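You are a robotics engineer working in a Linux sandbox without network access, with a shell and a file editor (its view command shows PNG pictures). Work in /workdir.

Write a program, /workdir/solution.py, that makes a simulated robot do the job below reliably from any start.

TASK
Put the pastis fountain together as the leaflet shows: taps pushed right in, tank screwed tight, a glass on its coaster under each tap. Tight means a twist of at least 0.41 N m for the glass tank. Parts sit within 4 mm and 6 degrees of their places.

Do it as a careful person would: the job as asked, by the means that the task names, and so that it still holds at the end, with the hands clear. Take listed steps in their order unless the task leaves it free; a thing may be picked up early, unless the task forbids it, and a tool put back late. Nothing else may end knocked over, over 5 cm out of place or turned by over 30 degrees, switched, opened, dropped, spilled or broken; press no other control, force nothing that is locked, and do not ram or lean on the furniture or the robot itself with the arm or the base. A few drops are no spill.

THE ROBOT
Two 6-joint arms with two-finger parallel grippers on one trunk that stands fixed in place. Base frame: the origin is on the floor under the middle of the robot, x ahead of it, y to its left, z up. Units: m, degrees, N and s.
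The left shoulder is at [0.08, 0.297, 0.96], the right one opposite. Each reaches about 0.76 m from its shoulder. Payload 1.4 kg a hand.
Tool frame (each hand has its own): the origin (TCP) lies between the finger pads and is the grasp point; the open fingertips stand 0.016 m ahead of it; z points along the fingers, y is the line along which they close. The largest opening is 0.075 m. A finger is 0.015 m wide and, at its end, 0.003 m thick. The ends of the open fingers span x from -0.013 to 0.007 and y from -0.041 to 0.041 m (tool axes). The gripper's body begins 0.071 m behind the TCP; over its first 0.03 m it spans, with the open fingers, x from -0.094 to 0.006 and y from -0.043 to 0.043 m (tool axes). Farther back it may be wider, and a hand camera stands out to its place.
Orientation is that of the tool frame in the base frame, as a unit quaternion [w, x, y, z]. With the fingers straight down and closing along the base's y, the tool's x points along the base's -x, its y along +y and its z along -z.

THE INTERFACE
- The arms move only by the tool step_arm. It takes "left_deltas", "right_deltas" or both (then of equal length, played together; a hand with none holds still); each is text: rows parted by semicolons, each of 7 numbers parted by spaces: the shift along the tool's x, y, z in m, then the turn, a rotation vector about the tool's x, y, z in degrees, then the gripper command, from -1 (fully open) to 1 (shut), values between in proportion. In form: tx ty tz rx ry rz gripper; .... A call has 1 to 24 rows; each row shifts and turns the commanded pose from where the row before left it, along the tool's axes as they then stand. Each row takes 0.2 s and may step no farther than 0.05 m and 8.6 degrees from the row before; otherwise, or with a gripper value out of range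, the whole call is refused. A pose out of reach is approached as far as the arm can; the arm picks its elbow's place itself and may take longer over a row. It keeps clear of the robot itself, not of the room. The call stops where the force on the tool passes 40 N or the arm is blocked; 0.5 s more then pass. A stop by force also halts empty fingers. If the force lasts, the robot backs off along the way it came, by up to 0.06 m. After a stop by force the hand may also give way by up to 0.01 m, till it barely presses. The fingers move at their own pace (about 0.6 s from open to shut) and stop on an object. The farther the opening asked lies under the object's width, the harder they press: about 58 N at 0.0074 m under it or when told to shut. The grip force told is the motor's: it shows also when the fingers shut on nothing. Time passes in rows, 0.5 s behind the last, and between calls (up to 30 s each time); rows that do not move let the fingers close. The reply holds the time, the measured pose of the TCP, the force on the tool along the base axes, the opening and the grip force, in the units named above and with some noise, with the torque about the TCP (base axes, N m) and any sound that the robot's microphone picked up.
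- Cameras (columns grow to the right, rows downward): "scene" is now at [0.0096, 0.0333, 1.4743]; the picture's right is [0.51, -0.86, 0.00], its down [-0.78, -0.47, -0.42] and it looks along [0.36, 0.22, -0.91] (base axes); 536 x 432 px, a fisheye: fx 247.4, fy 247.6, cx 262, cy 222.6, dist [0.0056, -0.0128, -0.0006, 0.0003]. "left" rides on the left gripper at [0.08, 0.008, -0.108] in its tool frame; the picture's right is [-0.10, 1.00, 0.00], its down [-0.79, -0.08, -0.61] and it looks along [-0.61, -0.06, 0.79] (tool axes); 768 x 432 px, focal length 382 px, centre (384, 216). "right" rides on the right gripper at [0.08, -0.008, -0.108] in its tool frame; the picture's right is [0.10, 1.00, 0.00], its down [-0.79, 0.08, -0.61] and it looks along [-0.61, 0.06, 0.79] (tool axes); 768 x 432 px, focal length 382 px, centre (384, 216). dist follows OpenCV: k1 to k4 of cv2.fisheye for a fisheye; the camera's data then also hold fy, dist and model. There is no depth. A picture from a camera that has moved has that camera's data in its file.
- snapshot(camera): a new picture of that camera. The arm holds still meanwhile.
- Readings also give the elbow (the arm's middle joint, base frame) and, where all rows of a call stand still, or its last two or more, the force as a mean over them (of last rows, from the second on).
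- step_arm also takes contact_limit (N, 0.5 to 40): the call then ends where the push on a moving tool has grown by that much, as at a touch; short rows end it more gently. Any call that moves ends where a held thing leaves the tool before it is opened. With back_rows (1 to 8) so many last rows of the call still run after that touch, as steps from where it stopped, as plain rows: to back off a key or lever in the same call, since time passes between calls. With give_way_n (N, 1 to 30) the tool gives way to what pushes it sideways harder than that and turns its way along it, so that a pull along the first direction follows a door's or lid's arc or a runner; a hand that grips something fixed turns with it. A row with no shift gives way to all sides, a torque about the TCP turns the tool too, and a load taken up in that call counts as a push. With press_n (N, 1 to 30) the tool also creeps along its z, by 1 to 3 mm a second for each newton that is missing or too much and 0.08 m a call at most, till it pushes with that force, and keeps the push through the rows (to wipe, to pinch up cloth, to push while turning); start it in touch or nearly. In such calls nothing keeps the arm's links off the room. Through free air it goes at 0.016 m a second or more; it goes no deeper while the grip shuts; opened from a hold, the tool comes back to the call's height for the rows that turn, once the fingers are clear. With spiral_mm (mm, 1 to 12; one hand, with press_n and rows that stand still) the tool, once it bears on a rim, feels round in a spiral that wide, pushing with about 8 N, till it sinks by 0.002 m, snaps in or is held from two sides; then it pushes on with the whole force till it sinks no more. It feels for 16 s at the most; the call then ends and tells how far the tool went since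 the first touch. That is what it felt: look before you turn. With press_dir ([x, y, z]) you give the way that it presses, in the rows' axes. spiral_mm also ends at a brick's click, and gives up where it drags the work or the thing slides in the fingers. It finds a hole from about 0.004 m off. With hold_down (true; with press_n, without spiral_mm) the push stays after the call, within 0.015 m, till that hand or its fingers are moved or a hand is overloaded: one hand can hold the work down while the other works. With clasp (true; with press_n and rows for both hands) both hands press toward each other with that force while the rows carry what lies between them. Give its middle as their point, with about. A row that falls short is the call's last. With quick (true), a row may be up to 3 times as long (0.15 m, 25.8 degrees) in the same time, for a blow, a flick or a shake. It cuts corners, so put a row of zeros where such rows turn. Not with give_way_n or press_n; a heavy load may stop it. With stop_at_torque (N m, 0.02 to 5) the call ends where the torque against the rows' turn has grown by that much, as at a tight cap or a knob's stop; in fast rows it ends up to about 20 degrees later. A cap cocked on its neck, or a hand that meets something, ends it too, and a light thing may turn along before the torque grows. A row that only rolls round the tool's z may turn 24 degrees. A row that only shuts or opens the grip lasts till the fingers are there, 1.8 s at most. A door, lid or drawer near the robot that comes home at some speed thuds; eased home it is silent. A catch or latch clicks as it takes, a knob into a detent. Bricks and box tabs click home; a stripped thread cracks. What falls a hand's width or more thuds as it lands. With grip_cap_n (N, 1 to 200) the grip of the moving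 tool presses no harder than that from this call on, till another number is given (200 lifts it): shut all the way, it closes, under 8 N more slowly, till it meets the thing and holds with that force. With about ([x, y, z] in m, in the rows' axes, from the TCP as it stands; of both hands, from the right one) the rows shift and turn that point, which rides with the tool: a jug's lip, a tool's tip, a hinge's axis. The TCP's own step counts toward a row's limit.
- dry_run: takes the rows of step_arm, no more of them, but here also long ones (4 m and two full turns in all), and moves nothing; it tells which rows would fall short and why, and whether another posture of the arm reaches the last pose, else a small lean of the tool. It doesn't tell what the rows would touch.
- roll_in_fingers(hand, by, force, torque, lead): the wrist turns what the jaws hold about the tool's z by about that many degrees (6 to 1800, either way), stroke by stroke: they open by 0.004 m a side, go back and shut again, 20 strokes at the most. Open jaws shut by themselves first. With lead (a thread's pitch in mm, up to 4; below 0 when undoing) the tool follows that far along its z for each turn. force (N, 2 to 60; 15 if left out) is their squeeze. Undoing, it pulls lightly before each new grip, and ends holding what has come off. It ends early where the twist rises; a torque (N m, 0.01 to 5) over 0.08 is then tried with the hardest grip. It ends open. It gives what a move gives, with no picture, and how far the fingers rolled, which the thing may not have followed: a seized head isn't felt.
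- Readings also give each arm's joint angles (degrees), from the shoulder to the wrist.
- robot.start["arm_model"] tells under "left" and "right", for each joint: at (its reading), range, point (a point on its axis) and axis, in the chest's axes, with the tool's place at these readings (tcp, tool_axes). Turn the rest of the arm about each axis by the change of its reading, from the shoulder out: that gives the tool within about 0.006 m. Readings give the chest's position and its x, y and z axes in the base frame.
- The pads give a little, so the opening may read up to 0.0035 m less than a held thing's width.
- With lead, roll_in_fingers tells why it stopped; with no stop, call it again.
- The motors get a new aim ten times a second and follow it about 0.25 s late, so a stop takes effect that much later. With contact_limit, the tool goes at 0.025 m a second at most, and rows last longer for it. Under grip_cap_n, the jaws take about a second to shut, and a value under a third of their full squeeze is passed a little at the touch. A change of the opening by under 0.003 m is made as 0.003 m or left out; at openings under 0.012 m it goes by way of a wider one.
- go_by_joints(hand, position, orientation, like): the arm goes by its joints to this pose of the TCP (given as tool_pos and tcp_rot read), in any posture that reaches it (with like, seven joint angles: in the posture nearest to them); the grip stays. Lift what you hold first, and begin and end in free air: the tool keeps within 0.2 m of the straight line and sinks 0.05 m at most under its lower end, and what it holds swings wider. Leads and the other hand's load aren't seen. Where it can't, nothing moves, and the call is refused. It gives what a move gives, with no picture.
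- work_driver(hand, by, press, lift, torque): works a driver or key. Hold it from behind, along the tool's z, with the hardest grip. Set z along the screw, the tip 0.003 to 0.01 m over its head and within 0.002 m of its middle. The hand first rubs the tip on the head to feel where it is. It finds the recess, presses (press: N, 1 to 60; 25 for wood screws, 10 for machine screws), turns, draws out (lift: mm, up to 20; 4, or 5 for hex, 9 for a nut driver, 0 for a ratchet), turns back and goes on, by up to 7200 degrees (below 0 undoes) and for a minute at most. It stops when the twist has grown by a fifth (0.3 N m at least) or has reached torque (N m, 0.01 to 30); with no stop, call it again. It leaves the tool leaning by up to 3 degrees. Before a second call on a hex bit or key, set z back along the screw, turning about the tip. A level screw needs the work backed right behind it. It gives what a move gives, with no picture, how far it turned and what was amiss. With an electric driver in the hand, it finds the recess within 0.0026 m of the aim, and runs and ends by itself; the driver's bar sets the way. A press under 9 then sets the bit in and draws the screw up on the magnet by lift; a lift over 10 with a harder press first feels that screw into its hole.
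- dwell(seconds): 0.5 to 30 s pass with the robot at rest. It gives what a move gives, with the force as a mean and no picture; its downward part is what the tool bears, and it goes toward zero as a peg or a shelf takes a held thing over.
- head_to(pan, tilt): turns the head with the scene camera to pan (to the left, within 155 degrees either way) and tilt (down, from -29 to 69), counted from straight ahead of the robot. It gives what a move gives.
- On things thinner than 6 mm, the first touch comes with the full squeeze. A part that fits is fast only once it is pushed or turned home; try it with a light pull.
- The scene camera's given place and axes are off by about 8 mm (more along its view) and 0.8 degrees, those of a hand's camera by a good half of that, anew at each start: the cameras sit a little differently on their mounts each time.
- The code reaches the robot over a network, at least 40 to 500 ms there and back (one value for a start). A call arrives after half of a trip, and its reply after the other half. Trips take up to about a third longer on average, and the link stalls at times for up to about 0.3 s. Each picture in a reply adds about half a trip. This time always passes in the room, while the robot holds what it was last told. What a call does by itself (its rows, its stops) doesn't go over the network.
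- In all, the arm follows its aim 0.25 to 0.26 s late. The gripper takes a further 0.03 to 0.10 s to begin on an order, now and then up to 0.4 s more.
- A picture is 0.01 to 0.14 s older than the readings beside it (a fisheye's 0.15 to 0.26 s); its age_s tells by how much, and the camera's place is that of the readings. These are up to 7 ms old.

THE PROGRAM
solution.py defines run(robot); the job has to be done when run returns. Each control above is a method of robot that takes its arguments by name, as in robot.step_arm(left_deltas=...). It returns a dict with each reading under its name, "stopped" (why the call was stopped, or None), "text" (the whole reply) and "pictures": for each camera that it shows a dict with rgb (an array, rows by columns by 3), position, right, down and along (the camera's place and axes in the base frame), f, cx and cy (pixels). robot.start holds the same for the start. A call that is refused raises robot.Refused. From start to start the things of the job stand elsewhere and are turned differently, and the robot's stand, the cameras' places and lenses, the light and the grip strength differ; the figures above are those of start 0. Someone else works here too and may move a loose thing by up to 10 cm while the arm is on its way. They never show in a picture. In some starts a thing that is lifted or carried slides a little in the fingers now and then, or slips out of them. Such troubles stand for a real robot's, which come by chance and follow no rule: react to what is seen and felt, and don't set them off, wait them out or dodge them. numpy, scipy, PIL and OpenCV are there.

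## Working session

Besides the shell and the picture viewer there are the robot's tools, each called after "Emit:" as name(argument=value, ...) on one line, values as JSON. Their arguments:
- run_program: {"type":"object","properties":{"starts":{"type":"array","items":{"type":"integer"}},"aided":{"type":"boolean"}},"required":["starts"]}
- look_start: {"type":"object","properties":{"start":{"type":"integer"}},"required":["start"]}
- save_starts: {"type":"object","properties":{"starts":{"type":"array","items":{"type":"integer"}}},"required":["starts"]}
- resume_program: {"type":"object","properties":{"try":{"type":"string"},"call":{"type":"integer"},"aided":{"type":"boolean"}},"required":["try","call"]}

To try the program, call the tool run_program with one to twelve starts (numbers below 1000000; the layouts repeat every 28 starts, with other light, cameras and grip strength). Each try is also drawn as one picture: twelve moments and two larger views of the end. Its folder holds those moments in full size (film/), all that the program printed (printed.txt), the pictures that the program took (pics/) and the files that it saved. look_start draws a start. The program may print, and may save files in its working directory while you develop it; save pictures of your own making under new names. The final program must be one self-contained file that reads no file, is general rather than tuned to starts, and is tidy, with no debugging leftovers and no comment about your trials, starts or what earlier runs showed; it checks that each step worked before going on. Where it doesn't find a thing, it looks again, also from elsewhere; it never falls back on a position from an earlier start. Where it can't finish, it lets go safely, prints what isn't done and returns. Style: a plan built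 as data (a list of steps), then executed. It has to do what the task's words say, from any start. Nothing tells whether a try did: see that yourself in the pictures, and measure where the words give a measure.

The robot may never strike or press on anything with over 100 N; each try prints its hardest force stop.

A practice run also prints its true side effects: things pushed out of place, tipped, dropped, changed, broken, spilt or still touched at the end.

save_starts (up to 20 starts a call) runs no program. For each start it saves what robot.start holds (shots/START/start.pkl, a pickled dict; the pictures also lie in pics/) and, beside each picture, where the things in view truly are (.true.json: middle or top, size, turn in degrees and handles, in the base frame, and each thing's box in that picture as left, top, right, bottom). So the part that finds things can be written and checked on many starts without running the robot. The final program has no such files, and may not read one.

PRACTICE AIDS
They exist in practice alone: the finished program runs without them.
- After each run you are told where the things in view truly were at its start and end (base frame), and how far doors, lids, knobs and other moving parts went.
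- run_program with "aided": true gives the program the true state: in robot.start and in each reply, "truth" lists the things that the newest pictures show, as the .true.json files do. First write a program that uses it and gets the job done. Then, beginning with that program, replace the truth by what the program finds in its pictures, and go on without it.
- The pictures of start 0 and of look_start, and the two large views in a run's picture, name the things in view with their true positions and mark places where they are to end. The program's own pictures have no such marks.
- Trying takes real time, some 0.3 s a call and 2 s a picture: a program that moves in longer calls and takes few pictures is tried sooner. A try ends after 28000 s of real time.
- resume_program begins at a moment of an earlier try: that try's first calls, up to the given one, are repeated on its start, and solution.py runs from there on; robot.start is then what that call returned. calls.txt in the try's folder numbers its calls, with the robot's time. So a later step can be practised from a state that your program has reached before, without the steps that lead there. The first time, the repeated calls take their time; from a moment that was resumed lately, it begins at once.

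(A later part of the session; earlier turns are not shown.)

View /workdir/dev/m_1010.png

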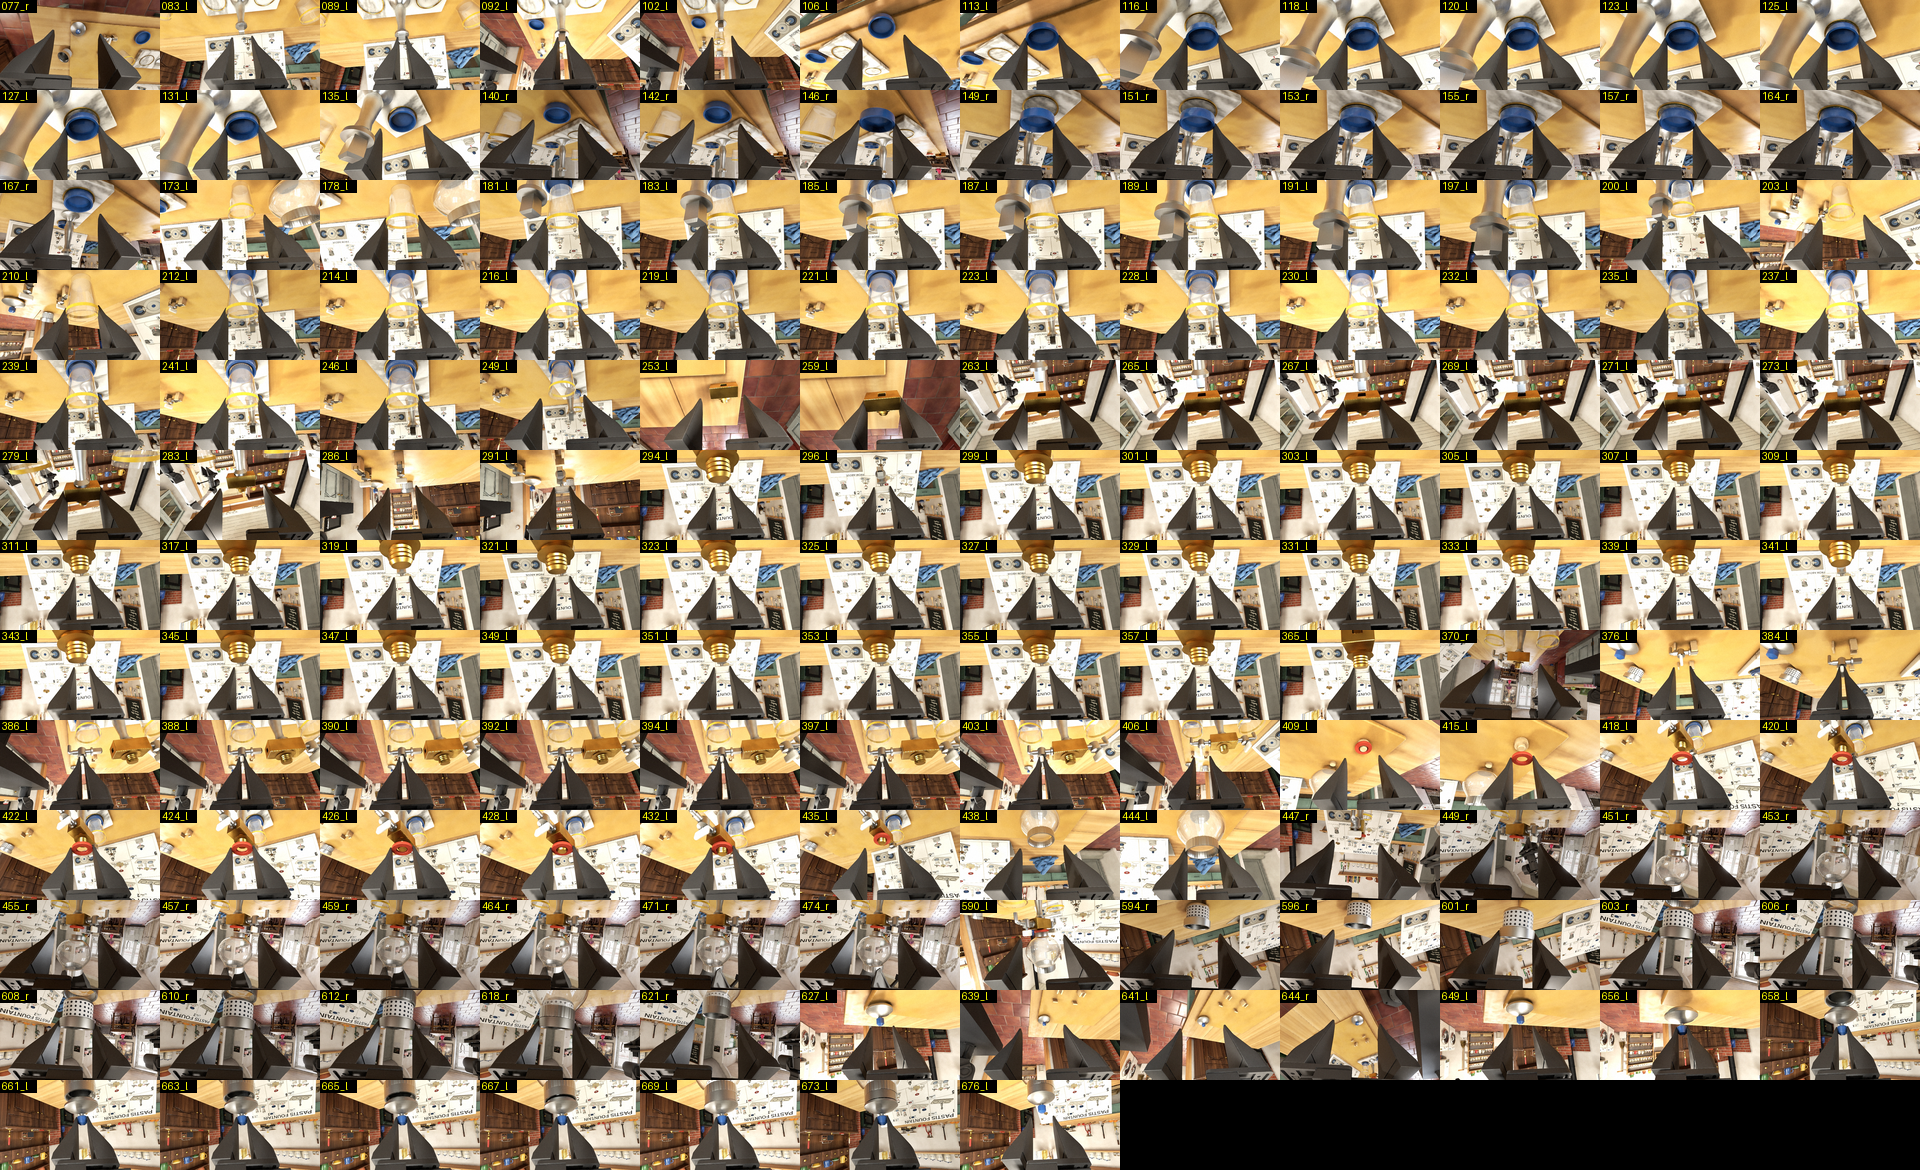

